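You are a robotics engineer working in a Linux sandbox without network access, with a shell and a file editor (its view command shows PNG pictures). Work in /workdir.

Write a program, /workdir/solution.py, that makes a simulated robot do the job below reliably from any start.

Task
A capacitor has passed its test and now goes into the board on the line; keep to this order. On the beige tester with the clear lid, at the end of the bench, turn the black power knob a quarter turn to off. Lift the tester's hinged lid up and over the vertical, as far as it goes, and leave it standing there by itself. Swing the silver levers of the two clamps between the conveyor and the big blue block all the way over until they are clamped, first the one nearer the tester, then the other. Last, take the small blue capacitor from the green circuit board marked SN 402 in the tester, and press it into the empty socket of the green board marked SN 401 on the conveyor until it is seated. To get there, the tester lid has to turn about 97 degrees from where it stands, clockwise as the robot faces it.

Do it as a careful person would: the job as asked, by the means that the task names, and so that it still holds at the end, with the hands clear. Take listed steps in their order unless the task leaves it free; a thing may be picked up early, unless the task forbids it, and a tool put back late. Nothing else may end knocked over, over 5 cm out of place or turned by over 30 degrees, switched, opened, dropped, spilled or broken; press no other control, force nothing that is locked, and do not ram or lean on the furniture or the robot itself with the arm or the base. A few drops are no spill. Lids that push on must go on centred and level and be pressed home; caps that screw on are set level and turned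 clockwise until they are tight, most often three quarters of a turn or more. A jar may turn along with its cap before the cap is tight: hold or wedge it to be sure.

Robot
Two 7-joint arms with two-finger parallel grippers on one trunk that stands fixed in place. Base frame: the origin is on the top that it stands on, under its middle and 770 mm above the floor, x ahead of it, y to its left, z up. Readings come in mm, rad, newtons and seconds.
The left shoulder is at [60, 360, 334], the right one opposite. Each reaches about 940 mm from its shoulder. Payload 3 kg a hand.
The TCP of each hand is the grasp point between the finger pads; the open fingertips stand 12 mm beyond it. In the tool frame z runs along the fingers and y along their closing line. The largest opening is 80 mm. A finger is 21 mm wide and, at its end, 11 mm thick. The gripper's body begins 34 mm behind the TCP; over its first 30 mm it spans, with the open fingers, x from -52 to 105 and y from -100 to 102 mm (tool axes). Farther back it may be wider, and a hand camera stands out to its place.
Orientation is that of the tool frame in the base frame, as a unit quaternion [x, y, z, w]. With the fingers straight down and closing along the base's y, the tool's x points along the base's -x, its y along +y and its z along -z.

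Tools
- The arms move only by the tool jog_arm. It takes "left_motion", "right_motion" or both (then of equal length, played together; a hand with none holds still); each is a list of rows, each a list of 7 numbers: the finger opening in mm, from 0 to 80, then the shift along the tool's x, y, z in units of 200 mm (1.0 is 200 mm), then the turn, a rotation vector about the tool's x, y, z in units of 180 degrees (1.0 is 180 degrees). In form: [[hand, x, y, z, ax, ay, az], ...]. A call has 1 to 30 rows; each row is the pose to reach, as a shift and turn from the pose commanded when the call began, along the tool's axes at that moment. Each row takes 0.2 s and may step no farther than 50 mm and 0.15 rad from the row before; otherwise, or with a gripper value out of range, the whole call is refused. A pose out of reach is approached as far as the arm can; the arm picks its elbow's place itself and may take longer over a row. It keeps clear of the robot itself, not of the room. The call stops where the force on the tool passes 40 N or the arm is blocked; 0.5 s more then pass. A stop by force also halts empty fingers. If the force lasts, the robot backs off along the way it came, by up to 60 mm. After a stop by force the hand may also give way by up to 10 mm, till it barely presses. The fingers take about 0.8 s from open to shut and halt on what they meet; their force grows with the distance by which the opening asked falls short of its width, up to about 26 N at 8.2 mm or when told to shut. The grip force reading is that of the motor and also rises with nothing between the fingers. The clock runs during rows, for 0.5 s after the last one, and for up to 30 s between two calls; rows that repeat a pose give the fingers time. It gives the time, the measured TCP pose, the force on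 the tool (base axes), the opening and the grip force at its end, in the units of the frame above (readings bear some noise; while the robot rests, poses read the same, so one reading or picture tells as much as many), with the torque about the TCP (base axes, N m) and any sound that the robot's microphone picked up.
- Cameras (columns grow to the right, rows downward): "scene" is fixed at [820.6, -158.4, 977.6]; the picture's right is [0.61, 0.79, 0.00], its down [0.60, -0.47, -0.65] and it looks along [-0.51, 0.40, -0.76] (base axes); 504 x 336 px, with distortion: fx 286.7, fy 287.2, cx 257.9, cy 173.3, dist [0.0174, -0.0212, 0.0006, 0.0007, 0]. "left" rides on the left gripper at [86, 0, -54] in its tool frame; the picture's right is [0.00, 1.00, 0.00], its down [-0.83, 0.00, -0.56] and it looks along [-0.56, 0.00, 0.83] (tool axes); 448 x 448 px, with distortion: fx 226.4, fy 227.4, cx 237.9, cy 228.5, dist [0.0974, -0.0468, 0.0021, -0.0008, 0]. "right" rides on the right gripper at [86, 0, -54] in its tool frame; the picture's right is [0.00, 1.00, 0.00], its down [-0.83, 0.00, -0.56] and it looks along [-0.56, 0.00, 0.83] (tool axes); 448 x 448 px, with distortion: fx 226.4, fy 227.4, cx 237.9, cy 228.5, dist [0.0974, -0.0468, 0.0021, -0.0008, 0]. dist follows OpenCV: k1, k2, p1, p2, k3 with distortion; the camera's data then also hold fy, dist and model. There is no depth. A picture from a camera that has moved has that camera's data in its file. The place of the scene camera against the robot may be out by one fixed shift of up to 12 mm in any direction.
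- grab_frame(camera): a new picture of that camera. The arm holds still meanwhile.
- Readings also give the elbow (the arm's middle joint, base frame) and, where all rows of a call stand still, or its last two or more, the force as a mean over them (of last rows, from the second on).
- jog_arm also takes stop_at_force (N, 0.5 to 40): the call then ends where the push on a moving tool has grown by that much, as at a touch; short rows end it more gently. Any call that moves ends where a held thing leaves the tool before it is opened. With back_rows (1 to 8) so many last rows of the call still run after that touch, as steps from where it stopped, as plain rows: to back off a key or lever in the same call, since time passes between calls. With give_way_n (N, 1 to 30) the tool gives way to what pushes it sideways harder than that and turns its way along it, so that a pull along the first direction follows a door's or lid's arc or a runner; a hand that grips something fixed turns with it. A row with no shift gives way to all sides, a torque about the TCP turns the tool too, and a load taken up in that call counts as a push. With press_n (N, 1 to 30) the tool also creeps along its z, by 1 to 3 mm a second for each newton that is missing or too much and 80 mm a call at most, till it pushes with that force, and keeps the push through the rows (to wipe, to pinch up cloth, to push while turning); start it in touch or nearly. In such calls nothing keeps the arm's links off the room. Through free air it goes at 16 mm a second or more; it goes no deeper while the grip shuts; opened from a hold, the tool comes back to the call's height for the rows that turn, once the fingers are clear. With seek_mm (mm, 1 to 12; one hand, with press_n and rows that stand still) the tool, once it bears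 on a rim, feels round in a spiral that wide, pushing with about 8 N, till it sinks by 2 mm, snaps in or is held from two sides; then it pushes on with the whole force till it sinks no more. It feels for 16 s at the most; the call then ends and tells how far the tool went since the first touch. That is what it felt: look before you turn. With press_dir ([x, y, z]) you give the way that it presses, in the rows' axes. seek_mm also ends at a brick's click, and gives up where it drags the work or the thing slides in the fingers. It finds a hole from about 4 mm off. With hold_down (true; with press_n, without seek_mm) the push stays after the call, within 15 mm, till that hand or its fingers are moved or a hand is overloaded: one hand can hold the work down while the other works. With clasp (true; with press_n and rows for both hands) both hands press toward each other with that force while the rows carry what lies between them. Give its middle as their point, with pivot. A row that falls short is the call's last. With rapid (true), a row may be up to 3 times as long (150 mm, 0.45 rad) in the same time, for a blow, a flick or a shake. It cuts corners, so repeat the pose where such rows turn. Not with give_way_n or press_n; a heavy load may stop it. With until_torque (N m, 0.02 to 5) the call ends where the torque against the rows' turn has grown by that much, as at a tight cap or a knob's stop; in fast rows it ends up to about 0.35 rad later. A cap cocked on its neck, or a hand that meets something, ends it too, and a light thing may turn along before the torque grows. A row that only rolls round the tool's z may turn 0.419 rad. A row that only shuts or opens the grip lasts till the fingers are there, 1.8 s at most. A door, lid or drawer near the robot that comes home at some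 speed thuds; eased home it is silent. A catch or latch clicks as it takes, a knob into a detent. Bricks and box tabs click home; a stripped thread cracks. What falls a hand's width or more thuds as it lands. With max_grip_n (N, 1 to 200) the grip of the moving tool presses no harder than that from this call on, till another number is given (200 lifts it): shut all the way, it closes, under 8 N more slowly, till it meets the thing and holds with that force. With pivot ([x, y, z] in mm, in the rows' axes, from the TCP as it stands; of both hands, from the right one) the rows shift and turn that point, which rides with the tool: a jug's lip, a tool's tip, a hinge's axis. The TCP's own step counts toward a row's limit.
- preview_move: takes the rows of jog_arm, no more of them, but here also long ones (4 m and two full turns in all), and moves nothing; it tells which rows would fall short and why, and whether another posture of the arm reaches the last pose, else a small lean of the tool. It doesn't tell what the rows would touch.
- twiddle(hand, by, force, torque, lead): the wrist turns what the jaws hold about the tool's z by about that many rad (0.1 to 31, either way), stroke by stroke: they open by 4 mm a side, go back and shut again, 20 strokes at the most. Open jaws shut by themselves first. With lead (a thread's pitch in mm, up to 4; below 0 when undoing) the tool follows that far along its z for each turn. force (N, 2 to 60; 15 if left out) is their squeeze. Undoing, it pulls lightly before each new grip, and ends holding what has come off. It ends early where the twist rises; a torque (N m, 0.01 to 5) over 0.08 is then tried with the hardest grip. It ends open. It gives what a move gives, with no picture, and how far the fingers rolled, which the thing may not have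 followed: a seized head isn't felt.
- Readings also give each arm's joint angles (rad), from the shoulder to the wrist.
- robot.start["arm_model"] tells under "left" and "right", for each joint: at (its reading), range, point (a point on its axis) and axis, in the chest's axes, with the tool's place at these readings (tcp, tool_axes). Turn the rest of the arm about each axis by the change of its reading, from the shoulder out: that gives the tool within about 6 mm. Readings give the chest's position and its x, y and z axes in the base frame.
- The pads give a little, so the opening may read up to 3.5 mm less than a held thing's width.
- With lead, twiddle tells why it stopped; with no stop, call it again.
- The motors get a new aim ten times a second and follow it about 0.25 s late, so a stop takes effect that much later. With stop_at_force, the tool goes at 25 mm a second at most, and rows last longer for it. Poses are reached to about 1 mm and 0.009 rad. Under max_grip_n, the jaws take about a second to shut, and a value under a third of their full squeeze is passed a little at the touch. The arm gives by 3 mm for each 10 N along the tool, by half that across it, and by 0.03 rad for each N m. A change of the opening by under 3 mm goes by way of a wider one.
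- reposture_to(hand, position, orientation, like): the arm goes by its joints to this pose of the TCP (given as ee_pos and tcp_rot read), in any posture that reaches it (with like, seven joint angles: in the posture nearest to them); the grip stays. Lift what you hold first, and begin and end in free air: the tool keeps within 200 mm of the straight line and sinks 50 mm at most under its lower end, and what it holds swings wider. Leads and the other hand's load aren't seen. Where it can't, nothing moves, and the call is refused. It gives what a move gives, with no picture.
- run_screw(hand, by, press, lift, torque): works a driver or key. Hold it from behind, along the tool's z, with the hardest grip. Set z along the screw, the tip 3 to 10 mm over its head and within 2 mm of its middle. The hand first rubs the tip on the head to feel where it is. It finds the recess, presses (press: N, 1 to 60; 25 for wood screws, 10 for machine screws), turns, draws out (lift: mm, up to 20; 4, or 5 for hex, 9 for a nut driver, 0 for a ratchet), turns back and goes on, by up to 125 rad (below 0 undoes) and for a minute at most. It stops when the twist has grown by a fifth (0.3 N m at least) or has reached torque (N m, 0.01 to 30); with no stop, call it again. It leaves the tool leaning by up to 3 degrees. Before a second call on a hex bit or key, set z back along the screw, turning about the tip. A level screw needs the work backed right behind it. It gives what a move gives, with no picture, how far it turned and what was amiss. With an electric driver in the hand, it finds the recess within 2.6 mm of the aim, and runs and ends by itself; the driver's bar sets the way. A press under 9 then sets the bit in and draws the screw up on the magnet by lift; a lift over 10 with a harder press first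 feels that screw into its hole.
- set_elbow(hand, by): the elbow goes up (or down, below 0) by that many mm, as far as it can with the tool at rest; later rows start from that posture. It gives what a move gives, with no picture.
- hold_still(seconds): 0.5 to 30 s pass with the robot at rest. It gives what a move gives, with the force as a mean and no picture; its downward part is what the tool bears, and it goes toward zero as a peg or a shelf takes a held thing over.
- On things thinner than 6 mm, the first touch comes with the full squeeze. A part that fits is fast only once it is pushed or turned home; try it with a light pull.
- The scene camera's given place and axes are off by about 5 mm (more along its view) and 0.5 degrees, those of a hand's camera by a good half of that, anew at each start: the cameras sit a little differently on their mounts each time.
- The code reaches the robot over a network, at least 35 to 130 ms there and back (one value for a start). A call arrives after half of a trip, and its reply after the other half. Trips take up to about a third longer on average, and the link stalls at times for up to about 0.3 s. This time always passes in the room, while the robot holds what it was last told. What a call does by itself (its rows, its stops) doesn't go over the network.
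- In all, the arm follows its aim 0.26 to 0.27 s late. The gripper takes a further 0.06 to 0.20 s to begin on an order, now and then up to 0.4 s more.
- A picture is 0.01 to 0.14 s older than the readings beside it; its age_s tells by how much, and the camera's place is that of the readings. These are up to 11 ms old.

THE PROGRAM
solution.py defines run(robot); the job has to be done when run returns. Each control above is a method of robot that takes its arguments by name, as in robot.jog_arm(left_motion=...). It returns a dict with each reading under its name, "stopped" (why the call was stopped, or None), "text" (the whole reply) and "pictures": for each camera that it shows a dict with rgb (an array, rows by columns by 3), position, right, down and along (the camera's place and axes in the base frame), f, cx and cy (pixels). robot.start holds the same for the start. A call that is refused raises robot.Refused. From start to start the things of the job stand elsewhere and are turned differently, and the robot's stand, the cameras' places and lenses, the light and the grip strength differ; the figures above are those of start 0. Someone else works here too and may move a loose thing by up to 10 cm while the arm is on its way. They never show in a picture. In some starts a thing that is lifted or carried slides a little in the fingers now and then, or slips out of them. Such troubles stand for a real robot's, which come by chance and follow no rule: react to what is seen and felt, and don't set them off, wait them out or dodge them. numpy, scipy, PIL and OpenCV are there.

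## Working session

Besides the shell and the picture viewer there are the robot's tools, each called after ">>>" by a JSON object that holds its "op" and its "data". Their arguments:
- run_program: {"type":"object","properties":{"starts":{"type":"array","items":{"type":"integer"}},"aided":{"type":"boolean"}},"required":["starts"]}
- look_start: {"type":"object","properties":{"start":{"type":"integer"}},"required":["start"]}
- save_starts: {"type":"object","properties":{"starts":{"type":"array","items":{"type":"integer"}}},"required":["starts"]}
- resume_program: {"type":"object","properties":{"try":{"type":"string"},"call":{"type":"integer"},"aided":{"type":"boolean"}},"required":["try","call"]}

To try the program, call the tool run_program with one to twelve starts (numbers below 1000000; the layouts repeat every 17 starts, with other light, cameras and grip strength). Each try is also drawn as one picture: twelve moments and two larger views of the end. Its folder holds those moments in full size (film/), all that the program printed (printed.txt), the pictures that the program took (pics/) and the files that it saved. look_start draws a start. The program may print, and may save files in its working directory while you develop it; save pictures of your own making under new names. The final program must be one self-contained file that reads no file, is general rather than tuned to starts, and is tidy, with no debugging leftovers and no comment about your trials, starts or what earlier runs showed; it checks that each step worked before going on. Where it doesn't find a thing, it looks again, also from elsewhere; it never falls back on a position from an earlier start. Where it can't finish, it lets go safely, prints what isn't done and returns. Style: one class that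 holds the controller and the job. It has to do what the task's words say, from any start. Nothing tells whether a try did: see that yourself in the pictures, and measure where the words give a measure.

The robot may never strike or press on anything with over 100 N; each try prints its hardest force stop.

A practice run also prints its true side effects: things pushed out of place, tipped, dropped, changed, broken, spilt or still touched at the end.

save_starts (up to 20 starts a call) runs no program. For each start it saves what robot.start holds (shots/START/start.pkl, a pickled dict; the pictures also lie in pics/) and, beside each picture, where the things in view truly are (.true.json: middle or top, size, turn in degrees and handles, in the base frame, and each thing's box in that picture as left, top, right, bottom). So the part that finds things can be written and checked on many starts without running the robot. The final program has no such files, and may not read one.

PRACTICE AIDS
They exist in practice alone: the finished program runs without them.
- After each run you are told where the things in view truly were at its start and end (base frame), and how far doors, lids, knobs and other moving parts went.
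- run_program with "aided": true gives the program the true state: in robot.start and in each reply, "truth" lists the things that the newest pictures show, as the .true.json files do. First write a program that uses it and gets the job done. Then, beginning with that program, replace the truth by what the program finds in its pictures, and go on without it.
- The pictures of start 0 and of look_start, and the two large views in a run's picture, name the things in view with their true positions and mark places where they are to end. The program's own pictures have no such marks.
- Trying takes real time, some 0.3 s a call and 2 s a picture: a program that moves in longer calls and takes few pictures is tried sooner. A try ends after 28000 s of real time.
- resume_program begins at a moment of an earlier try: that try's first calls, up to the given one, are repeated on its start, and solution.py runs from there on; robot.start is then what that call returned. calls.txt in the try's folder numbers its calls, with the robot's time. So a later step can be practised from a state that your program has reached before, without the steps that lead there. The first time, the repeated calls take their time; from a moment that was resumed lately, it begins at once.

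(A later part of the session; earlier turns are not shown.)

```bash
cd /workdir; sed -n '/== closing/,/t=135/p' runs/020_start39/log.txt | sed 's/  */ /g; s/ T \[[^]]*\]//' | cut -c1-420; grep -h REPOST runs/020_start3[67]/log.txt | sed 's/  */ /g' | cut -c1-330
```

```text
== closing the clamps
board 0.86 [572.89 23.69 159.89 -0.25 0. 0. ]
 t=82.5 l 6 [421.3 648.1 378.5 89.7 0.3 45.4] e [ 0.8 -0.7 -1.5 0.1 -0. -0.2] F [-0.7, 0.9, 0.2] g 79.6 0.0 J [-2.42 -0.72 1.6 1.8 0.08 1.83 0.56] E [272. 280. 569.] 
 t=85.9 l 1 [527.7 487.1 505.3 60.4 -6.3 19.9] e [-49.4 536.2 120. 60.7 -6.3 19.9] F [0.6, -0.2, -0.4] g 79.6 0.1 REPOSTURE stopped (left hand): the arm was blocked (hand on something outside); the commanded pose is now the measured one J [-1.61 -0.44 1.19 1.74 0.06 1.68 0.61] E [145. 259. 633.] 
 t=91.7 l 24 [374.7 101.6 495.6 5.7 -0.6 2.2] e [-52.9 32.4 -9.7 1.4 -0.1 0.6] F [0.0, 0.6, 0.1] g 79.6 0.1 stopped in row 22 (left hand): the arm was blocked (hand on something outside); the commanded pose is now the measured one J [-0.75 -1. 0.86 2.05 0.68 1.81 0.1 ] E [-71. 154. 549.] 
shot 8
board 0.94 [574.48 22.5 154.46 -0.22 0. 0. ]
 t=98.3 l 14 [401.2 99.5 494.8 10.2 -0.8 2. ] e [-165.3 12.6 219.6 -29.5 -0.8 2. ] F [0.0, 0.3, 0.5] g 79.6 0.0 stopped in row 4 (left hand): the arm was blocked; the commanded pose is now the measured one J [-0.82 -0.96 0.91 2. 0.69 1.78 0.17] E [-50. 146. 556.] 
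shot 9
 t=99.6 l 16 [403.3 96.8 494.1 9.9 -0.5 2. ] e [-236.1 74.6 224.1 10.1 -15.5 2. ] F [-0.4, -0.7, -0.1] g 79.6 0.0 stopped in row 3 (left hand): the arm was blocked; the commanded pose is now the measured one J [-0.83 -0.95 0.92 1.99 0.69 1.78 0.18] E [-46. 149. 557.] 
shot 10
 t=100.8 l 19 [407.1 92.9 493.5 8.7 -0.6 2.3] e [-125.9 138.1 227.4 49. 11.4 -9.7] F [0.9, -0.3, -0.3] g 79.6 0.1 stopped in row 3 (left hand): the arm was blocked; the commanded pose is now the measured one J [-0.83 -0.94 0.93 1.98 0.68 1.78 0.16] E [-44. 147. 557.] 
shot 11
 t=102.2 l 22 [417.8 86.8 493.2 3.4 -0.4 2.4] e [-163.2 102.1 229.5 83.7 -0.4 2.4] F [0.0, -0.6, 0.2] g 79.6 0.0 stopped in row 4 (left hand): the arm was blocked; the commanded pose is now the measured one J [-0.84 -0.9 0.96 1.95 0.67 1.75 0.1 ] E [-32. 153. 569.] 
shot 12
BOARD [574.17 22.47 154.95 0.08 0.08 0.45] [ 0.34 0.57 -2.81 0.04 0.21 -0.19] 0.93
clamps 0.91 [667.02 76.42 197.05 -0.06 0. 0. ]
 t=107.1 l 3 [417.8 86.8 493.2 3.5 -0.4 2.4] e [ 0. -0. 0. 0.1 -0. -0. ] F [-0.8, 0.8, 0.0] g 79.6 0.1 J [-0.84 -0.9 0.96 1.95 0.67 1.75 0.1 ] E [-32. 153. 569.] 
 t=108.1 l 1 [415.6 85.5 492.9 2.2 -0. 2.1] e [-283.7 80.5 112.9 60.2 -0. 2.1] F [0.3, 0.8, -0.6] g 79.6 0.0 REPOSTURE stopped (left hand): the arm was blocked (hand on something outside); the commanded pose is now the measured one J [-0.83 -0.89 0.96 1.95 0.66 1.75 0.09] E [-39. 157. 572.] 
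 t=109.4 l 17 [460.6 72.4 493. -7.4 0.2 1.8] e [-238.7 67.4 168. 50.6 0.2 1.8] F [0.4, 0.2, -0.2] g 79.6 0.1 stopped in row 4 (left hand): the arm was blocked; the commanded pose is now the measured one J [-0.93 -0.75 1.09 1.83 0.62 1.69 -0.03] E [ 7. 167. 590.] 
shot 13
 t=112.0 l 15 [688. 38.4 491.5 -0.9 0. 0.3] e [-32.4 5.6 185.7 -0.9 0. 0.3] F [-0.2, -0.2, 0.4] g 79.6 0.1 J [-2.35 -0.91 1.98 0.5 0.89 1.97 0.28] E [305. 222. 503.] TEXT t: 112.0 left_ee_pos: [688.0, 38.4, 491.5] left_tcp_rot: [0.008, 1.0, 0.003, 0.0] left_force: [-0.2, -0.2, 0.4] left_torque: [0.02, 0.03, 0.03] left_finger_gap: 79.6 left_grip_force: 0.1 left_joint angles: [-2.349, -0.908, 1.984, 0.501, 0.894, 1.97,
 t=113.2 l 3 [687.9 38.2 491.6 -0.9 0. 0.3] e [-0.1 -0.2 0.1 0. 0. 0. ] F [0.0, -1.3, -0.3] g 79.6 0.0 J [-2.35 -0.91 1.98 0.5 0.89 1.97 0.28] E [305. 222. 503.] 
 t=115.0 l 1 [656.4 18.7 559.9 -1.9 -10. 5.6] e [-64. -14.1 179.9 -1.8 -10. 5.6] F [0.1, -0.5, 0.2] g 79.6 0.1 REPOSTURE stopped (left hand): the arm was blocked (forearm on something outside); the commanded pose is now the measured one J [-2.1 -0.78 1.9 0.67 0.67 1.86 0.26] E [247. 192. 540.] 
 t=116.1 l 13 [660.5 19.9 560.2 -1.9 -9.3 4.9] e [-59.9 -12.9 254.4 -1.8 -9.3 4.9] F [0.6, 0.4, 0.2] g 79.6 0.0 J [-2.22 -0.81 1.96 0.52 0.71 1.92 0.29] E [271. 206. 528.] TEXT t: 116.1 left_ee_pos: [660.5, 19.9, 560.2] left_tcp_rot: [0.013, 0.996, 0.041, 0.082] left_force: [0.6, 0.4, 0.2] left_torque: [0.01, 0.01, -0.03] left_finger_gap: 79.6 left_grip_force: 0.0 left_joint angles: [-2.22, -0.813, 1.962, 0.52, 0.714
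shot 14
CLAMPS [666.81 75.86 197.18 -0. 0. 0. ] 0.96
swing -67 -61.91 1.0
 t=119.3 l 21 [668.4 41.8 557. -31.7 -4.7 2.3] e [ -7.4 -17.3 305.8 30.2 -4.7 2.3] F [-0.7, 0.9, -0.2] g 19.9 0.1 J [-2.35 -0.8 2.08 0.47 0.76 1.96 -0.23] E [291. 229. 526.] TEXT t: 119.3 left_ee_pos: [668.4, 41.8, 557.0] left_tcp_rot: [0.272, 0.961, 0.008, 0.045] left_force: [-0.7, 0.9, -0.2] left_torque: [-0.03, -0.01, -0.02] left_finger_gap: 19.9 left_grip_force: 0.1 left_joint angles: [-2.347, -0.799, 2.079, 0.46
 t=120.5 l 3 [668.3 41.8 557. -31.7 -4.6 2.4] e [-0.1 0. 0. -0. 0.1 0.1] F [-0.6, 1.1, 0.1] g 19.9 0.0 J [-2.35 -0.8 2.08 0.47 0.76 1.97 -0.23] E [291. 229. 526.] 
 t=121.6 l 1 [667.6 41.9 557.2 -31.3 -4.5 3.2] e [ -8.2 -17.2 177.2 30.7 -4.5 3.2] F [0.4, 0.8, 0.1] g 19.9 0.0 REPOSTURE stopped (left hand): the arm was blocked (forearm on something outside); the commanded pose is now the measured one J [-2.34 -0.8 2.07 0.48 0.75 1.96 -0.22] E [290. 230. 524.] 
 t=123.0 l 17 [668.2 45.8 557.2 -36.1 -4.1 2.5] e [ -7.6 -13.3 306. 25.8 -4.1 2.5] F [-0.3, -0.3, 0.9] g 19.9 0.0 J [-2.37 -0.8 2.1 0.44 0.76 1.98 -0.3 ] E [298. 235. 523.] TEXT t: 123.0 left_ee_pos: [668.2, 45.8, 557.2] left_tcp_rot: [0.309, 0.95, 0.01, 0.041] left_force: [-0.3, -0.3, 0.9] left_torque: [-0.01, 0.0, -0.02] left_finger_gap: 19.9 left_grip_force: 0.0 left_joint angles: [-2.374, -0.803, 2.103, 0.442, 0.
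 t=132.5 l 24 [672.3 53.4 342.3 -53. -1.5 0.8] e [-0.9 -1.3 0.4 0.3 -0.2 -0.1] F [0.5, 0.1, -0.9] g 19.9 0.0 {'stop_at_force': 8} J [-1.79 -0.86 1.8 1.44 0.85 1.46 -0.9 ] E [192. 133. 528.] 
 t=137.8 l 14 [675.7 59.9 233. -62. 0.3 -0. ] e [-0.1 0.8 -1.2 -0.1 0.3 -0. ] F [-0.5, 0.4, 0.4] g 19.9 0.0 {'stop_at_force': 8} J [-1.82 -0.95 1.93 1.55 0.91 1.3 -1.1 ] E [206. 115. 498.] 
 t=139.4 l 4 [675.8 59.8 216.7 -62. 0.3 -0. ] e [ 0. 0.7 0.5 -0.1 0.3 -0. ] F [0.0, -0.4, 0.1] g 19.9 0.1 {'stop_at_force': 8} J [-1.83 -0.97 1.94 1.56 0.92 1.28 -1.11] E [207. 110. 488.] 
 t=140.6 l 1 [676.7 60.1 216.8 -61.3 -0.2 -0.3] e [ 0.9 0.8 0.5 0.6 -0.2 -0.3] F [3.2, 0.8, -0.2] g 6.9 19.9 J [-1.83 -0.96 1.95 1.56 0.93 1.28 -1.1 ] E [208. 111. 493.] 
 t=144.6 l 17 [685.5 75.2 216.7 -0.8 -0.1 0.3] e [-0.3 -0.7 0.5 -0.8 -0.1 0.3] F [-2.7, -0.6, 0.7] g 6.5 20.2 J [-1.82 -1.06 1.84 1.54 1.03 1.35 -0.1 ] E [209. 101. 470.] 
 t=145.5 l 2 [685.6 75.5 216.7 1.4 -0.1 0.1] e [-0.2 -1. 0.5 -0.6 -0.1 0.1] F [-2.7, -2.3, 1.0] g 6.8 19.9 J [-1.82 -1.07 1.84 1.54 1.04 1.35 -0.07] E [209. 101. 470.] 
 t=146.5 l 2 [685.7 75.7 216.7 3.3 -0.1 0.1] e [-0.1 -1.5 0.5 -0.7 -0.1 0.1] F [2.3, -4.1, -0.5] g 7.2 19.6 click J [-1.82 -1.07 1.84 1.54 1.04 1.35 -0.04] E [209. 103. 466.] 
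 t=147.5 l 2 [685.7 76.1 216.7 5.2 -0.2 -0. ] e [-0. -1.7 0.5 -0.8 -0.2 -0. ] F [2.0, -4.0, -0.4] g 7.3 19.9 J [-1.82 -1.07 1.83 1.55 1.05 1.35 -0.01] E [208. 101. 466.] 
 t=148.5 l 2 [685.5 76.1 216.7 7. -0.5 0.1] e [-0.1 -2.4 0.5 -1. -0.5 0.1] F [2.3, -4.5, -0.1] g 7.8 20.2 J [-1.82 -1.08 1.83 1.55 1.05 1.35 0.02] E [207. 101. 466.] 
 t=149.5 l 2 [685.6 76.2 216.7 8.9 -0.3 0.3] e [ 0.1 -3. 0.5 -1.1 -0.3 0.3] F [0.5, -5.5, 0.3] g 8.5 20.4 J [-1.82 -1.08 1.83 1.54 1.05 1.35 0.06] E [206. 101. 465.] 
 t=151.4 l 1 [685.7 76.2 216.6 8.9 -0.3 0.3] e [ 0.2 -3. 0.4 -1.1 -0.3 0.3] F [-0.5, 0.5, 0.3] g 19.6 0.0 J [-1.82 -1.08 1.83 1.54 1.05 1.35 0.06] E [206. 101. 465.] 
 t=153.0 l 5 [685.4 79.8 262.9 10. -0.2 -0.2] e [-0.1 0.6 1.7 -0. -0.2 -0.2] F [0.6, -0.2, 0.7] g 19.6 0.0 J [-1.82 -1.03 1.78 1.52 1.01 1.42 0.09] E [207. 108. 484.] 
 t=154.8 l 6 [707.2 76.9 301.7 -0.1 0.1 -0.1] e [ 0.6 1. 0.1 -0.1 0.1 -0.1] F [0.8, 0.3, 0.5] g 79.4 0.2 J [-1.92 -1. 1.81 1.34 0.96 1.5 -0.04] E [230. 130. 493.] 
shot 15
swing -1 -2.58 1.0
swing -64 -60.67 1.0
 t=159.1 l 14 [675.4 -67.8 248.9 -60.7 0.2 0.1] e [-0.7 0. -1.3 -0. 0.2 0.1] F [0.4, 0.0, 0.8] g 19.8 0.0 J [-1.92 -1.06 2.01 1.14 0.92 1.44 -0.81] E [230. 111. 457.] 
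 t=160.7 l 4 [676.5 -67.8 233.2 -60.7 -0.2 -0.1] e [ 0.4 0. 0. -0. -0.2 -0.1] F [-0.8, -0.4, 0.5] g 19.8 0.1 {'stop_at_force': 8} J [-1.92 -1.07 2.02 1.16 0.93 1.41 -0.83] E [229. 108. 452.] 
 t=162.3 l 4 [675.8 -68. 215.7 -60.7 -0.2 -0.1] e [-0.3 -0.2 0.5 -0. -0.2 -0.1] F [1.1, 0.0, -0.6] g 19.8 0.1 {'stop_at_force': 8} J [-1.91 -1.09 2.03 1.18 0.95 1.38 -0.83] E [229. 106. 448.] 
 t=163.3 l 1 [676.9 -67.7 215.7 -60.1 -0.3 -0.3] e [ 0.9 0.2 0.4 0.6 -0.3 -0.3] F [2.7, -0.2, -1.0] g 6.5 20.6 J [-1.92 -1.09 2.03 1.18 0.95 1.38 -0.83] E [229. 105. 447.] 
 t=167.3 l 17 [685.8 -52.2 215.7 -0.5 -0.1 0.3] e [-0. -1. 0.5 -0.5 -0.1 0.3] F [3.1, -1.3, 0.7] g 6.5 20.0 J [-1.9 -1.15 1.93 1.17 1.04 1.43 0.17] E [230. 99. 436.] 
 t=168.2 l 2 [685.8 -51.9 215.7 1.3 -0.2 0.1] e [ 0. -1.3 0.5 -0.7 -0.2 0.1] F [5.5, -4.3, -0.1] g 7.0 20.0 J [-1.9 -1.15 1.93 1.18 1.04 1.43 0.2 ] E [230. 100. 434.] 
 t=169.2 l 2 [685.6 -51.7 215.7 3.6 -0.2 0.3] e [-0.2 -1.8 0.5 -0.4 -0.2 0.3] F [5.6, -3.2, -0.1] g 7.5 20.0 click J [-1.9 -1.16 1.92 1.18 1.04 1.43 0.24] E [230. 101. 433.] 
 t=170.2 l 2 [685.5 -51.2 215.7 5.3 0. -0.1] e [-0.2 -1.9 0.5 -0.7 0. -0.1] F [4.8, -3.7, -0.4] g 7.4 20.5 J [-1.9 -1.16 1.92 1.18 1.05 1.43 0.26] E [233. 101. 435.] 
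 t=171.2 l 2 [685.3 -51.1 215.7 7.2 -0.2 -0. ] e [-0.3 -2.5 0.5 -0.8 -0.2 -0. ] F [7.0, -6.0, 0.4] g 8.1 20.0 J [-1.9 -1.16 1.92 1.18 1.05 1.43 0.3 ] E [228. 102. 437.] 
 t=172.2 l 2 [685.2 -51.1 215.7 9.1 -0.2 -0. ] e [-0.3 -3.2 0.5 -0.9 -0.2 -0. ] F [3.2, -6.3, 0.1] g 8.4 19.8 J [-1.9 -1.16 1.92 1.18 1.06 1.43 0.33] E [227. 102. 435.] 
 t=173.6 l 1 [685.1 -51.1 215.6 9.2 -0.3 -0.3] e [-0.4 -3.2 0.4 -0.8 -0.3 -0.3] F [-0.1, -0.1, 0.2] g 19.5 0.1 J [-1.89 -1.16 1.92 1.19 1.06 1.43 0.33] E [228. 99. 436.] 
 t=175.2 l 5 [685.5 -48. 260.1 10. 0.2 0.1] e [-0. -0.1 -0.1 -0. 0.2 0.1] F [0.4, 0.5, 1.3] g 19.5 0.1 J [-1.92 -1.12 1.89 1.13 1.02 1.51 0.36] E [236. 110. 450.] 
 t=177.2 l 7 [706.9 -51.1 301.1 -0.1 -0.1 -0.1] e [ 0.3 0.1 0.5 -0.1 -0.1 -0.1] F [-0.2, -0.2, 0.1] g 79.8 0.0 J [-2.07 -1.12 1.92 0.88 1.01 1.61 0.26] E [271. 138. 448.] 
shot 16
swing -7 -5.25 0.73
 t=179.7 l 6 [685.4 -53.3 249.8 -5.2 0.1 0.2] e [-0.3 -0.3 -0.4 0.1 0.1 0.2] F [-1.2, -0.4, 0.2] g 18.8 0.1 J [-1.92 -1.12 1.92 1.13 1.01 1.49 0.11] E [236. 108. 447.] 
 t=181.3 l 4 [685.4 -53.6 233.6 -5.2 0.1 0.2] e [-0.3 -0.6 0.4 0.1 0.1 0.2] F [-0.2, 0.0, -0.1] g 18.8 0.0 {'stop_at_force': 8} J [-1.92 -1.13 1.92 1.15 1.02 1.46 0.1 ] E [234. 105. 441.] 
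 t=183.0 l 4 [685.9 -53.2 215.6 -5.2 0.1 0.2] e [ 0.2 -0.2 0.4 0.1 0.1 0.2] F [0.6, -0.2, -0.1] g 18.8 0.1 {'stop_at_force': 8} J [-1.91 -1.15 1.94 1.17 1.04 1.43 0.09] E [231. 101. 436.] 
 t=184.2 l 1 [686.1 -51.7 215.5 -4.7 -0. -0.5] e [ 0.3 1.3 0.2 0.5 -0.1 -0.5] F [2.5, 1.7, 0.4] g 7.3 19.8 J [-1.91 -1.15 1.94 1.18 1.04 1.42 0.09] E [230. 103. 435.] 
 t=185.6 l 4 [685.9 -51.6 215.5 -0.2 -0. 0. ] e [ 0.1 -0.4 0.3 -0.2 -0. 0. ] F [1.1, -1.5, 0.3] g 6.3 20.1 J [-1.9 -1.16 1.93 1.18 1.04 1.43 0.17] E [230. 104. 434.] 
 t=186.5 l 2 [685.9 -51.4 215.5 1.4 -0. 0.2] e [ 0.1 -0.8 0.3 -0.6 -0. 0.2] F [-1.9, -1.4, 3.5] g 6.4 19.7 J [-1.9 -1.16 1.92 1.17 1.04 1.43 0.2 ] E [230. 101. 435.] 
 t=187.5 l 2 [685.9 -51.3 215.5 3.2 -0.1 -0.1] e [ 0.1 -1.4 0.3 -0.8 -0.1 -0.1] F [-0.9, -3.3, 0.7] g 6.9 20.2 J [-1.9 -1.16 1.92 1.18 1.05 1.43 0.23] E [230. 101. 436.] 
 t=188.5 l 2 [685.9 -51.2 215.5 5. -0.2 -0. ] e [ 0.2 -1.9 0.3 -1. -0.2 -0. ] F [-0.3, -4.4, 0.6] g 7.3 19.3 J [-1.9 -1.16 1.92 1.18 1.05 1.43 0.26] E [228. 100. 434.] 
 t=190.4 l 1 [685.9 -51.2 215.5 5. -0.3 -0. ] e [ 0.2 -1.9 0.3 -1. -0.3 -0. ] F [-0.1, 1.2, 0.5] g 19.4 0.1 J [-1.9 -1.16 1.92 1.18 1.05 1.43 0.26] E [230. 102. 438.] 
 t=192.0 l 5 [685.8 -49.4 259.7 5.6 -0.2 -0. ] e [ 0.1 -0.1 -0.5 -0.4 -0.2 -0. ] F [0.6, -0.2, -0.1] g 19.4 0.0 J [-1.91 -1.12 1.89 1.14 1.02 1.5 0.29] E [232. 107. 451.] 
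 t=194.4 l 9 [704.1 -63.7 300.8 -19.9 -0.1 0.1] e [-0.1 1.2 0.2 0.1 -0.1 0.1] F [0.1, 0.5, -0.8] g 80.3 0.1 J [-2.09 -1.12 1.95 0.82 0.99 1.62 -0.05] E [275. 137. 445.] 
shot 17
swing -4 -4.49 1.0
== seating the capacitor
 t=195.9 l 4 [703.2 -64.2 351.6 -20. -0.1 0.1] e [ -1. 0.3 -28.4 -0.1 -0.1 0.1] F [0.1, -0.8, -0.8] g 80.3 0.0 J [-2.31 -1.14 2.01 0.44 0.99 1.78 0.08] E [319. 186. 434.] TEXT t: 195.9 left_ee_pos: [703.2, -64.2, 351.6] left_tcp_rot: [0.174, 0.985, 0.001, 0.001] left_force: [0.1, -0.8, -0.8] left_torque: [0.01, 0.03, -0.03] left_finger_gap: 80.3 left_grip_force: 0.0 left_joint angles: [-2.307, -1.14, 2.014, 0.443, 0.
 t=201.2 l 1 [ 90.6 720.2 379.8 25.1 0.1 0.1] e [-0.2 -0.4 -0.2 0.1 0.1 0.1] F [-0.2, 0.5, -0.3] g 80.3 0.1 REPOSTURE J [-1.49 -0.62 0. 2.54 0. 1.22 -1.05] E [ 53. 243. 635.] 
 t=203.8 l 10 [ 92.3 720.1 174.6 25.1 -0.2 -0.2] e [ 1.5 -0.5 -0.3 0.1 -0.2 -0.2] F [0.1, -0.1, -0.7] g 80.3 0.0 J [-1.44 -0.26 -0.05 2.84 -0.02 0.57 -1.03] E [ 57. 359. 660.] 
shot 18
 t=207.4 l 8 [ 96.1 633. 180.7 -0.1 -0. -0.1] e [ 0. 0.1 0.8 -0.1 -0. -0.1] F [0.1, -0.4, 0.0] g 80.3 0.0 J [-0.75 -0.83 -0.93 3.03 -0.85 0.9 -0.87] E [-132. 271. 587.] 
shot 19
CAPACITOR 0.93 [ 56.03 659.8 71.91 5.33 0. -2.12] [ 53.74 659.85 83.68 6.07 0. 0. ]
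 t=209.9 l 7 [ 56.4 659.7 117.7 5.3 0.1 0.1] e [ 0.4 -0.1 0.3 -0.1 0.1 0.1] F [-0.2, 0.0, 0.5] g 69.9 0.1 J [-0.66 -0.43 -1.19 2.97 -0.91 0.51 -0.88] E [-69. 358. 635.] 
shot 20
still there 1.0
print 0.34
 t=211.7 l 5 [ 56.3 659.8 117.8 5.3 0.1 0.1] e [ 0.3 0. 0.4 -0.1 0.1 0.1] F [0.3, 0.0, -0.2] g 69.9 0.0 J [-0.66 -0.43 -1.19 2.97 -0.91 0.52 -0.88] E [-69. 358. 635.] 
 t=213.3 l 4 [ 56.6 660.1 100.6 5.3 0.1 0.1] e [ 0.6 0.3 0.2 -0.1 0.1 0.1] F [0.0, 0.3, -0.3] g 69.9 0.1 {'stop_at_force': 8} J [-0.58 -0.3 -1.25 2.98 -0.85 0.38 -0.92] E [-40. 388. 643.] 
 t=214.9 l 4 [ 55.2 660.1 83. 5.3 0.1 0.1] e [-0.8 0.3 0.6 -0.1 0.1 0.1] F [0.3, -1.1, -1.0] g 69.9 0.0 {'stop_at_force': 8} J [-0.42 -0.14 -1.36 2.99 -0.66 0.22 -1.04] E [ -0. 422. 648.] 
 t=216.6 l 1 [ 55.1 660.5 83. 5.3 0. -0. ] e [-0.7 0.6 0.4 -0. -0. -0. ] F [-0.4, 0.9, 0.3] g 49.4 20.0 J [-0.42 -0.14 -1.37 2.99 -0.66 0.23 -1.04] E [ -0. 422. 648.] 
 t=218.2 l 5 [ 55.2 660. 94.5 5.4 -0. -0. ] e [-0.8 0.2 0.1 0.1 -0. -0. ] F [-0.1, -0.2, -0.2] g 49.4 20.0 J [-0.57 -0.24 -1.25 2.98 -0.78 0.32 -0.97] E [-21. 398. 647.] 
 t=223.6 l 24 [272.6 258.8 302.5 1.3 0.2 0.3] e [ 0.4 2.2 2.5 0. 0.2 -0. ] F [-0.3, -0.3, -0.1] g 49.1 19.6 J [ 0.05 -1.15 0.38 2.97 0.35 1.32 0.14] E [-201. 343. 531.] 
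 t=227.4 l 16 [573.1 19.9 216.3 0.3 -0.1 0.2] e [-1.1 -2.4 -0.2 0.3 -0.2 -0.2] F [-0.3, 0.8, -0.1] g 49.1 19.3 J [-0.12 0.44 0.76 1.92 -0.39 0.93 0.84] E [256. 326. 594.] 
shot 21
board 0.56 [574.12 23.01 154.95 0.01 0.08 0.45]
held 0.87 [ 1.98 -0.47 -12.17 0.41 -0.2 -0.57]
 t=229.4 l 5 [572.1 23.2 190.6 -0.5 0.1 1.3] e [-0.1 0. 0.5 -0.1 -0.2 0.2] F [0.2, 0.0, -0.4] g 49.1 19.5 J [-0.09 0.48 0.73 1.94 -0.43 0.9 0.86] E [263. 321. 586.] 
shot 22
board 0.54 [574.04 22.85 154.95 0.2 0.08 0.45]
hanging 0.25 [574.27 22.4 168.16 5.4 -2.17 5.14]
held 0.99 [ 2.28 -0.84 -12.37 0.08 -0.27 -0.8 ]
 t=230.9 l 3 [572.2 23.2 187.9 -0.5 0.1 1.3] e [ 0.3 -0.3 0.5 -0.4 -0.2 0. ] F [-0.9, -0.3, -0.9] g 49.1 19.7 J [-0.09 0.48 0.73 1.94 -0.43 0.89 0.86] E [267. 322. 588.] 
 t=232.7 l 7 [572.4 23.3 179.5 0. 0.2 1.1] e [ 0.5 -0.2 4.1 0.1 -0.1 -0.1] F [-1.2, -0.4, 1.2] g 49.1 19.5 {'stop_at_force': 7} stopped in row 6 (left hand): the force on the tool changed by as much as was asked; the commanded pose now lies on the row's line, as far along as the tool got J [-0.08 0.5 0.72 1.94 -0.44 0.88 0.87] E [268. 324. 581.] 
depth 1.15
 t=233.9 l 1 [572.4 23.3 179.4 0. 0.2 1.1] e [ 0. 0. -0.1 0. 0. 0. ] F [0.0, 0.2, -0.5] g 66.1 0.0 J [-0.08 0.5 0.72 1.94 -0.44 0.88 0.87] E [268. 324. 581.] 
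 t=235.2 l 4 [572.2 22.8 210.2 0. 0.2 1.1] e [-0.3 0.1 0.7 0. 0. 0. ] F [0.6, 0.2, 0.5] g 66.1 0.1 J [-0.1 0.45 0.74 1.92 -0.39 0.93 0.84] E [256. 321. 592.] 
 t=236.9 l 5 [573.5 22.7 204.6 -0. -0. 0.2] e [-0.7 -0. 0.6 -0. -0. 0.2] F [-0.8, -0.2, 0.3] g 66.1 0.0 J [-0.1 0.45 0.74 1.94 -0.39 0.9 0.84] E [260. 323. 590.] 
 t=238.5 l 1 [574.1 22.6 204.5 -0. -0. 0.2] e [ 0.1 -0.1 0.4 -0. -0. 0.2] F [0.5, -0.6, -0.2] g 0.0 15.4 J [-0.1 0.46 0.74 1.93 -0.39 0.9 0.84] E [260. 323. 590.] 
 t=240.2 l 7 [573.6 22.1 190.9 -0. -0. 0.2] e [-0.6 -0.6 4.9 -0. -0. 0.2] F [-0.9, -0.9, 0.7] g 0.0 15.3 {'stop_at_force': 5} stopped in row 6 (left hand): the force on the tool changed by as much as was asked; the commanded pose now lies on the row's line, as far along as the tool got J [-0.09 0.48 0.72 1.94 -0.41 0.88 0.85] E [265. 322. 585.] 
 t=241.7 l 5 [575. 22.5 190.6 0. -0.2 0. ] e [ 1.4 0.4 5.7 0. -0.2 -0.2] F [-0.4, 0.7, 13.0] g 0.0 15.6 J [-0.09 0.48 0.72 1.94 -0.41 0.87 0.85] E [265. 322. 585.] 
top 1.65
 t=243.5 l 6 [573.5 23.6 214.5 -0. -0. 0.2] e [-0.1 1.5 -0.4 -0. 0. 0. ] F [0.4, 0.0, 0.0] g 0.0 15.8 J [-0.1 0.43 0.74 1.93 -0.37 0.92 0.82] E [254. 327. 598.] 
 t=246.0 l 9 [587.7 -36.6 271.3 -25.3 0.2 -0.3] e [-0.6 1.2 -0. -0.3 0.2 -0.3] F [-0.7, -0.5, -0.5] g 80.1 0.0 J [-0.02 0.52 0.8 1.67 -0.4 1.12 0.45] E [268. 303. 577.] 
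shot 23
 t=248.4 l 8 [613. 50. 276.5 0. -0. -0.3] e [-0.3 -0. 0.1 -0. -0. -0.3] F [0.8, -0.2, -1.1] g 80.1 0.0 J [-0.16 0.4 0.75 1.8 -0.3 1.06 0.71] E [246. 329. 602.] 
shot 24
CAPACITOR 0.89 [573.67 23.63 166.73 -0.39 0. -1.92] [571.97 23.64 176.03 0.32 0. 0. ]
offset [-0.46 0.71 0.77 -0.4 -0.08 -2.37]
 t=249.5 l 1 [613. 50. 276.5 0. -0. -0.3] e [-0.2 -0. 0.1 -0. -0. -0.2] F [-0.4, 0.1, -0.7] g 80.1 0.1 J [-0.16 0.4 0.75 1.8 -0.3 1.06 0.71] E [246. 329. 602.] 
 t=251.3 l 6 [614.1 50.2 335.7 0. -0. -0.3] e [ 0.9 0. -0.7 -0. -0. -0.2] F [0.9, -0.5, 0.7] g 80.1 0.0 J [-0.16 0.34 0.77 1.71 -0.25 1.18 0.67] E [230. 329. 613.] 
 t=75.3 l 1 [388.5 240.1 450. -0.1 -0.2 -0.2] e [-0.4 -0.2 0. -0.1 -0.2 -0.2] F [0.7, -0.8, -0.5] T [0.05, 0.01, 0.0] g 80.2 0.0 REPOSTURE J [ 0.33 -0.67 0.02 2.39 0.01 1.42 0.34] E [-62. 403. 634.] 
 t=85.9 l 1 [579.5 -0. 380.8 0.1 0.2 0.2] e [ 0. -0.3 -0.3 0.1 0.2 0.2] F [-0.7, 0.3, 0.4] T [0.0, 0.0, 0.03] g 80.2 0.0 REPOSTURE J [ 0.65 0.24 -0.05 1.63 0.01 1.28 0.6 ] E [186. 271. 622.] 
 t=161.1 l 1 [ 90.1 770.7 380.3 25.3 0.1 -0.1] e [-0.4 -0.2 0.3 0.2 0.1 -0.1] F [0.4, -0.3, 0.6] T [-0.01, 0.0, 0.01] g 79.8 0.1 REPOSTURE J [-1.42 -0.45 -0.07 2.4 -0.03 1.19 -1.03] E [ 44. 298. 653.] 
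 t=82.4 l 1 [527. 2.3 380. -0.3 -0.1 -0.2] e [-0.4 -0.1 -0.3 0. -0.1 -0.2] F [-0.2, 0.3, -0.2] T [0.0, 0.04, -0.05] g 80.3 0.1 REPOSTURE J [ 0.53 0.09 0.13 1.83 -0.01 1.22 0.65] E [150. 297. 639.] 
 t=161.9 l 1 [ 41.5 770.2 380.2 24.8 0.1 -0.1] e [-0.1 -0.1 0.2 -0.2 0.1 -0.1] F [1.4, 0.1, -0.1] T [0.03, -0.04, -0.03] g 80.2 0.2 REPOSTURE J [-1.54 -0.45 -0.06 2.4 -0.03 1.19 -1.16] E [ 53. 295. 653.] 
```

View /workdir/runs/020_start39/film.png

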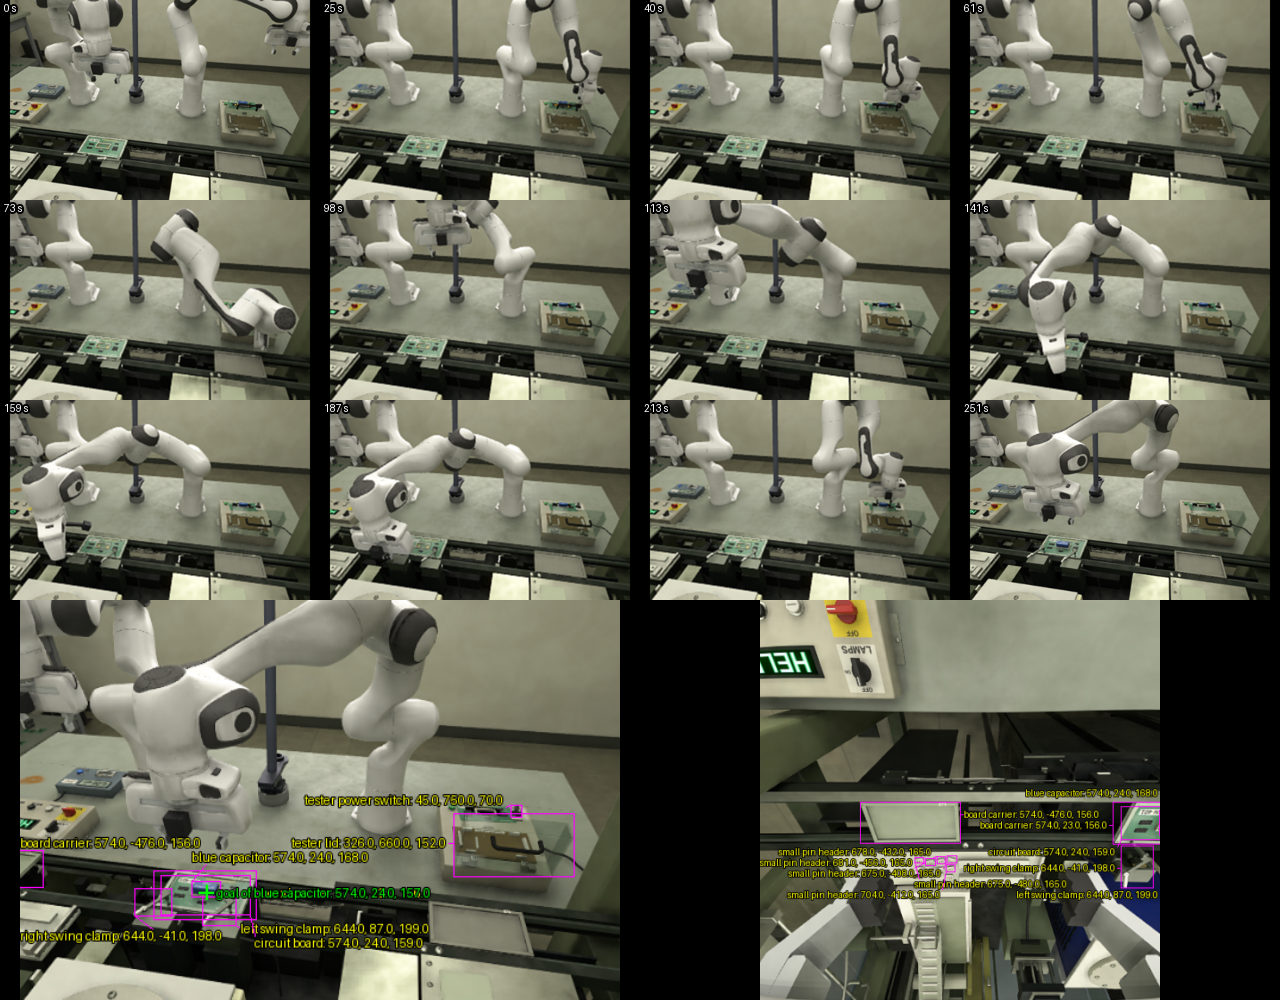

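```bash
cd /workdir && ls && wc -l dev/p_*.py && cat dev/p_motion.py
```

```text
ba.py
bak
build.py
crop.py
dev
jt.sh
lg.sh
log.txt
mont.py
pics
runs
sheet.py
shot00.pkl
shot01.pkl
shots
sm.sh
solution.py
start0
t.py
tbl.py
v
   19 dev/p_debug.py
  161 dev/p_find.py
  201 dev/p_job.py
   99 dev/p_models.py
  151 dev/p_motion.py
  124 dev/p_shapes.py
  206 dev/p_vision.py
  961 total

class Job:
    """The controller of the arms and the job that they do."""

    def __init__(self, robot):
        self.robot = robot
        self.readings = dict(robot.start)
        self.aims = {side: self.hand(side) for side in SHOULDERS}
        self.opening = 80.0
        self.clicked = False
        self.mount = np.zeros(6)
        self.tester = self.board = None
        self.views = {}
        self.obstacles = []
        self.first = {side: self.develop(robot.start["pictures"][side], side) for side in SHOULDERS}

    # ------------------------------------------------------------------ motion

    @property
    def aim(self):
        """The pose that the left hand was last told; it stands within about a millimetre of it."""
        return self.aims["left"]

    def hand(self, side="left"):
        rotation = Rotation.from_quat(self.readings[side + "_tcp_rot"]).as_matrix()
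        return pose_of(self.readings[side + "_ee_pos"], rotation @ turn(Y, 180))

    def gap(self):
        return self.readings["left_finger_gap"]

    def force(self):
        return np.array(self.readings["left_force"])

    def twist(self):
        return self.readings["left_torque"][2]

    def jog(self, poses, side="left", **options):
        """One call of the arm through these poses. Gives why it was stopped, or None."""
        start = self.aims[side]
        back = tool_axes(start).T
        rows = [[self.opening if side == "left" else 80.0, *(back @ (pose[:3] - start[:3]) / 200).tolist(),
                 *(Rotation.from_matrix(back @ tool_axes(pose)).as_rotvec() / np.pi).tolist()] for pose in poses]
        reply = self.robot.jog_arm(**{side + "_motion": rows}, **options)
        self.readings.update(reply)
        self.clicked |= "click" in (reply.get("heard") or "")
        miss, way = self.hand(side) - poses[-1], np.linalg.norm(poses[-1][:3] - start[:3])
        loaded = np.linalg.norm(reply[side + "_force"]) > 2.5 or np.linalg.norm(reply[side + "_torque"]) > 0.12
        if reply["stopped"] or "press_n" in options or (np.linalg.norm(miss[:3]) > 5 and not loaded):
            trust = 1.0
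        else:
            trust = 0.0 if loaded or way < 1.5 else min(0.25 + way / 600, 0.7)
        self.aims[side] = poses[-1] + trust * miss
        self.jogged(poses, side, options)  #D
        return reply["stopped"]

    def follow(self, poses, step=40.0, side="left", **options):
        """Moves the hand through these poses, however far apart. Gives why it was stopped, or None."""
        poses = list(poses)
        while poses:
            route = [self.aims[side]]
            for pose in poses:
                change = pose - route[-1]
                count = np.ceil(max(np.linalg.norm(change[:3]) / step, abs(change[3:]).sum() / 7.5, 1))
                route.extend(np.linspace(route[-1], pose, int(count) + 1)[1:])
            route, poses = route[:23], route[23:]
            easing = [0.2 * route[-2] + 0.8 * route[-1], route[-1], route[-1]]
            stopped = self.jog(route[1:-1] + easing, side, **options)
            if stopped:
                return stopped
        return None

    def room(self, pose):
        """How far the hand at a pose stays off the obstacles, and its wrist outside the arm's least reach."""
        x, y, z = place(pose, WRIST) - SHOULDERS["left"]
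        gaps = [np.linalg.norm([x, y, max(z, 0)]) - LEAST_REACH]
        for frame, boxes in self.obstacles:
            points = place(chain(inverse(frame), pose), HAND)
            gaps += [np.maximum(low - points, points - high).max(1).min() for low, high in boxes]
        return min(gaps)

    def reposture(self, goal):
        """Goes high over a pose by the joints, into the posture with the elbow up and the joints far from their ends."""
        self.follow([raised(self.aim, max(SWING_HEIGHT - self.aim[2], 0))])
        over, bearing = raised(goal, max(SWING_HEIGHT - goal[2], 0)), np.radians(bearing_of(goal))
        try:
            self.readings.update(self.robot.reposture_to(
                hand="left", position=over[:3].tolist(), orientation=Rotation.from_matrix(tool_axes(over)).as_quat().tolist(),
                like=[-bearing, 0, 0, 2.2, 0, 1.2, np.radians(goal[3]) - bearing]))
        except self.robot.Refused as refusal:
            print("The arm keeps its posture:", refusal)
        self.aims["left"] = self.hand()
        self.jogged([over], "left", "REPOSTURE")  #D

    def route(self, goal, height):
        """The way up, across and down to a pose; a long one leads round the shoulder, over the bench."""
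        start, bearings = self.aim, [bearing_of(self.aim), bearing_of(goal)]
        route, height = np.array([start, goal]), max(start[2], goal[2], height)
        if np.linalg.norm(goal[:2] - start[:2]) > LONG_WAY:
            height = max(height, CRUISE_HEIGHT)
            if np.ptp(bearings) > 40:
                route = np.linspace(start, goal, 7)
                route[1:-1, :3] = [at_bearing(bearing, CRUISE_RADIUS, height)
                                   for bearing in np.linspace(*np.clip(bearings, *CRUISE_BEARINGS), 5)]
        route[:, 2] = height
        while route[0, 2] < CRUISE_HEIGHT and min(map(self.room, np.linspace(*route, 7))) < 0:
            route[:, 2] += 20
            self.note("higher", route[0, 2])  #D
        return [*route, goal]

    def travel(self, goal, height=0.0):
        """Goes to a pose through free air; with an empty hand and a long way, or where the arm falls short, by the joints."""
        for again in (False, True):
            if again or (self.opening > 0 and np.linalg.norm(goal[:2] - self.aim[:2]) > LONG_WAY):
                self.reposture(goal)
            stopped = self.follow(self.route(goal, height))
            if stopped and "force" in stopped:
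                raise RuntimeError("something is in the arm's way")
            if stopped or np.linalg.norm(self.aim[:3] - goal[:3]) < 15:
                return

    def fingers(self, opening):
        """Opens or shuts the fingers where the hand is. Gives the gap that they come to."""
        self.opening = float(opening)
        self.jog([self.aim])
        return self.gap()

    def take_hold(self, pose, opening, least, most):
        """Comes down along the fingers and grips. Tells whether they hold a thing of a width in this range."""
        self.opening = float(opening)
        self.travel(backed(pose, 35))
        self.follow([backed(pose, 18)], step=10, stop_at_force=8)
        if np.linalg.norm(self.aim[:3] - pose[:3]) < 22 and not self.follow([pose], step=10, stop_at_force=8):
            if least < self.fingers(0) < most:
                return True
        self.let_go(opening)
        return False

    def let_go(self, opening, distance=60.0):
        """Opens the fingers and draws them off along their length."""
        self.fingers(opening)
        self.follow([backed(self.aim, distance)], step=20)

    def turn_home(self, arc, angle, beyond):
        """Turns what is held along an arc (a pose for each angle) to 0, and on till it clicks and meets its stop."""
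        stopped, past_click = self.follow([arc(a) for a in [*np.arange(angle, -6, 4)[1:], -3, 0]]), 0
        for extra in np.arange(2, beyond, 2):
            if stopped or past_click == 3 or np.linalg.norm(self.force()) > 20 or abs(self.twist()) > 0.75:
                return
            past_click += self.clicked
            stopped = self.jog([arc(extra)] * 2)
```

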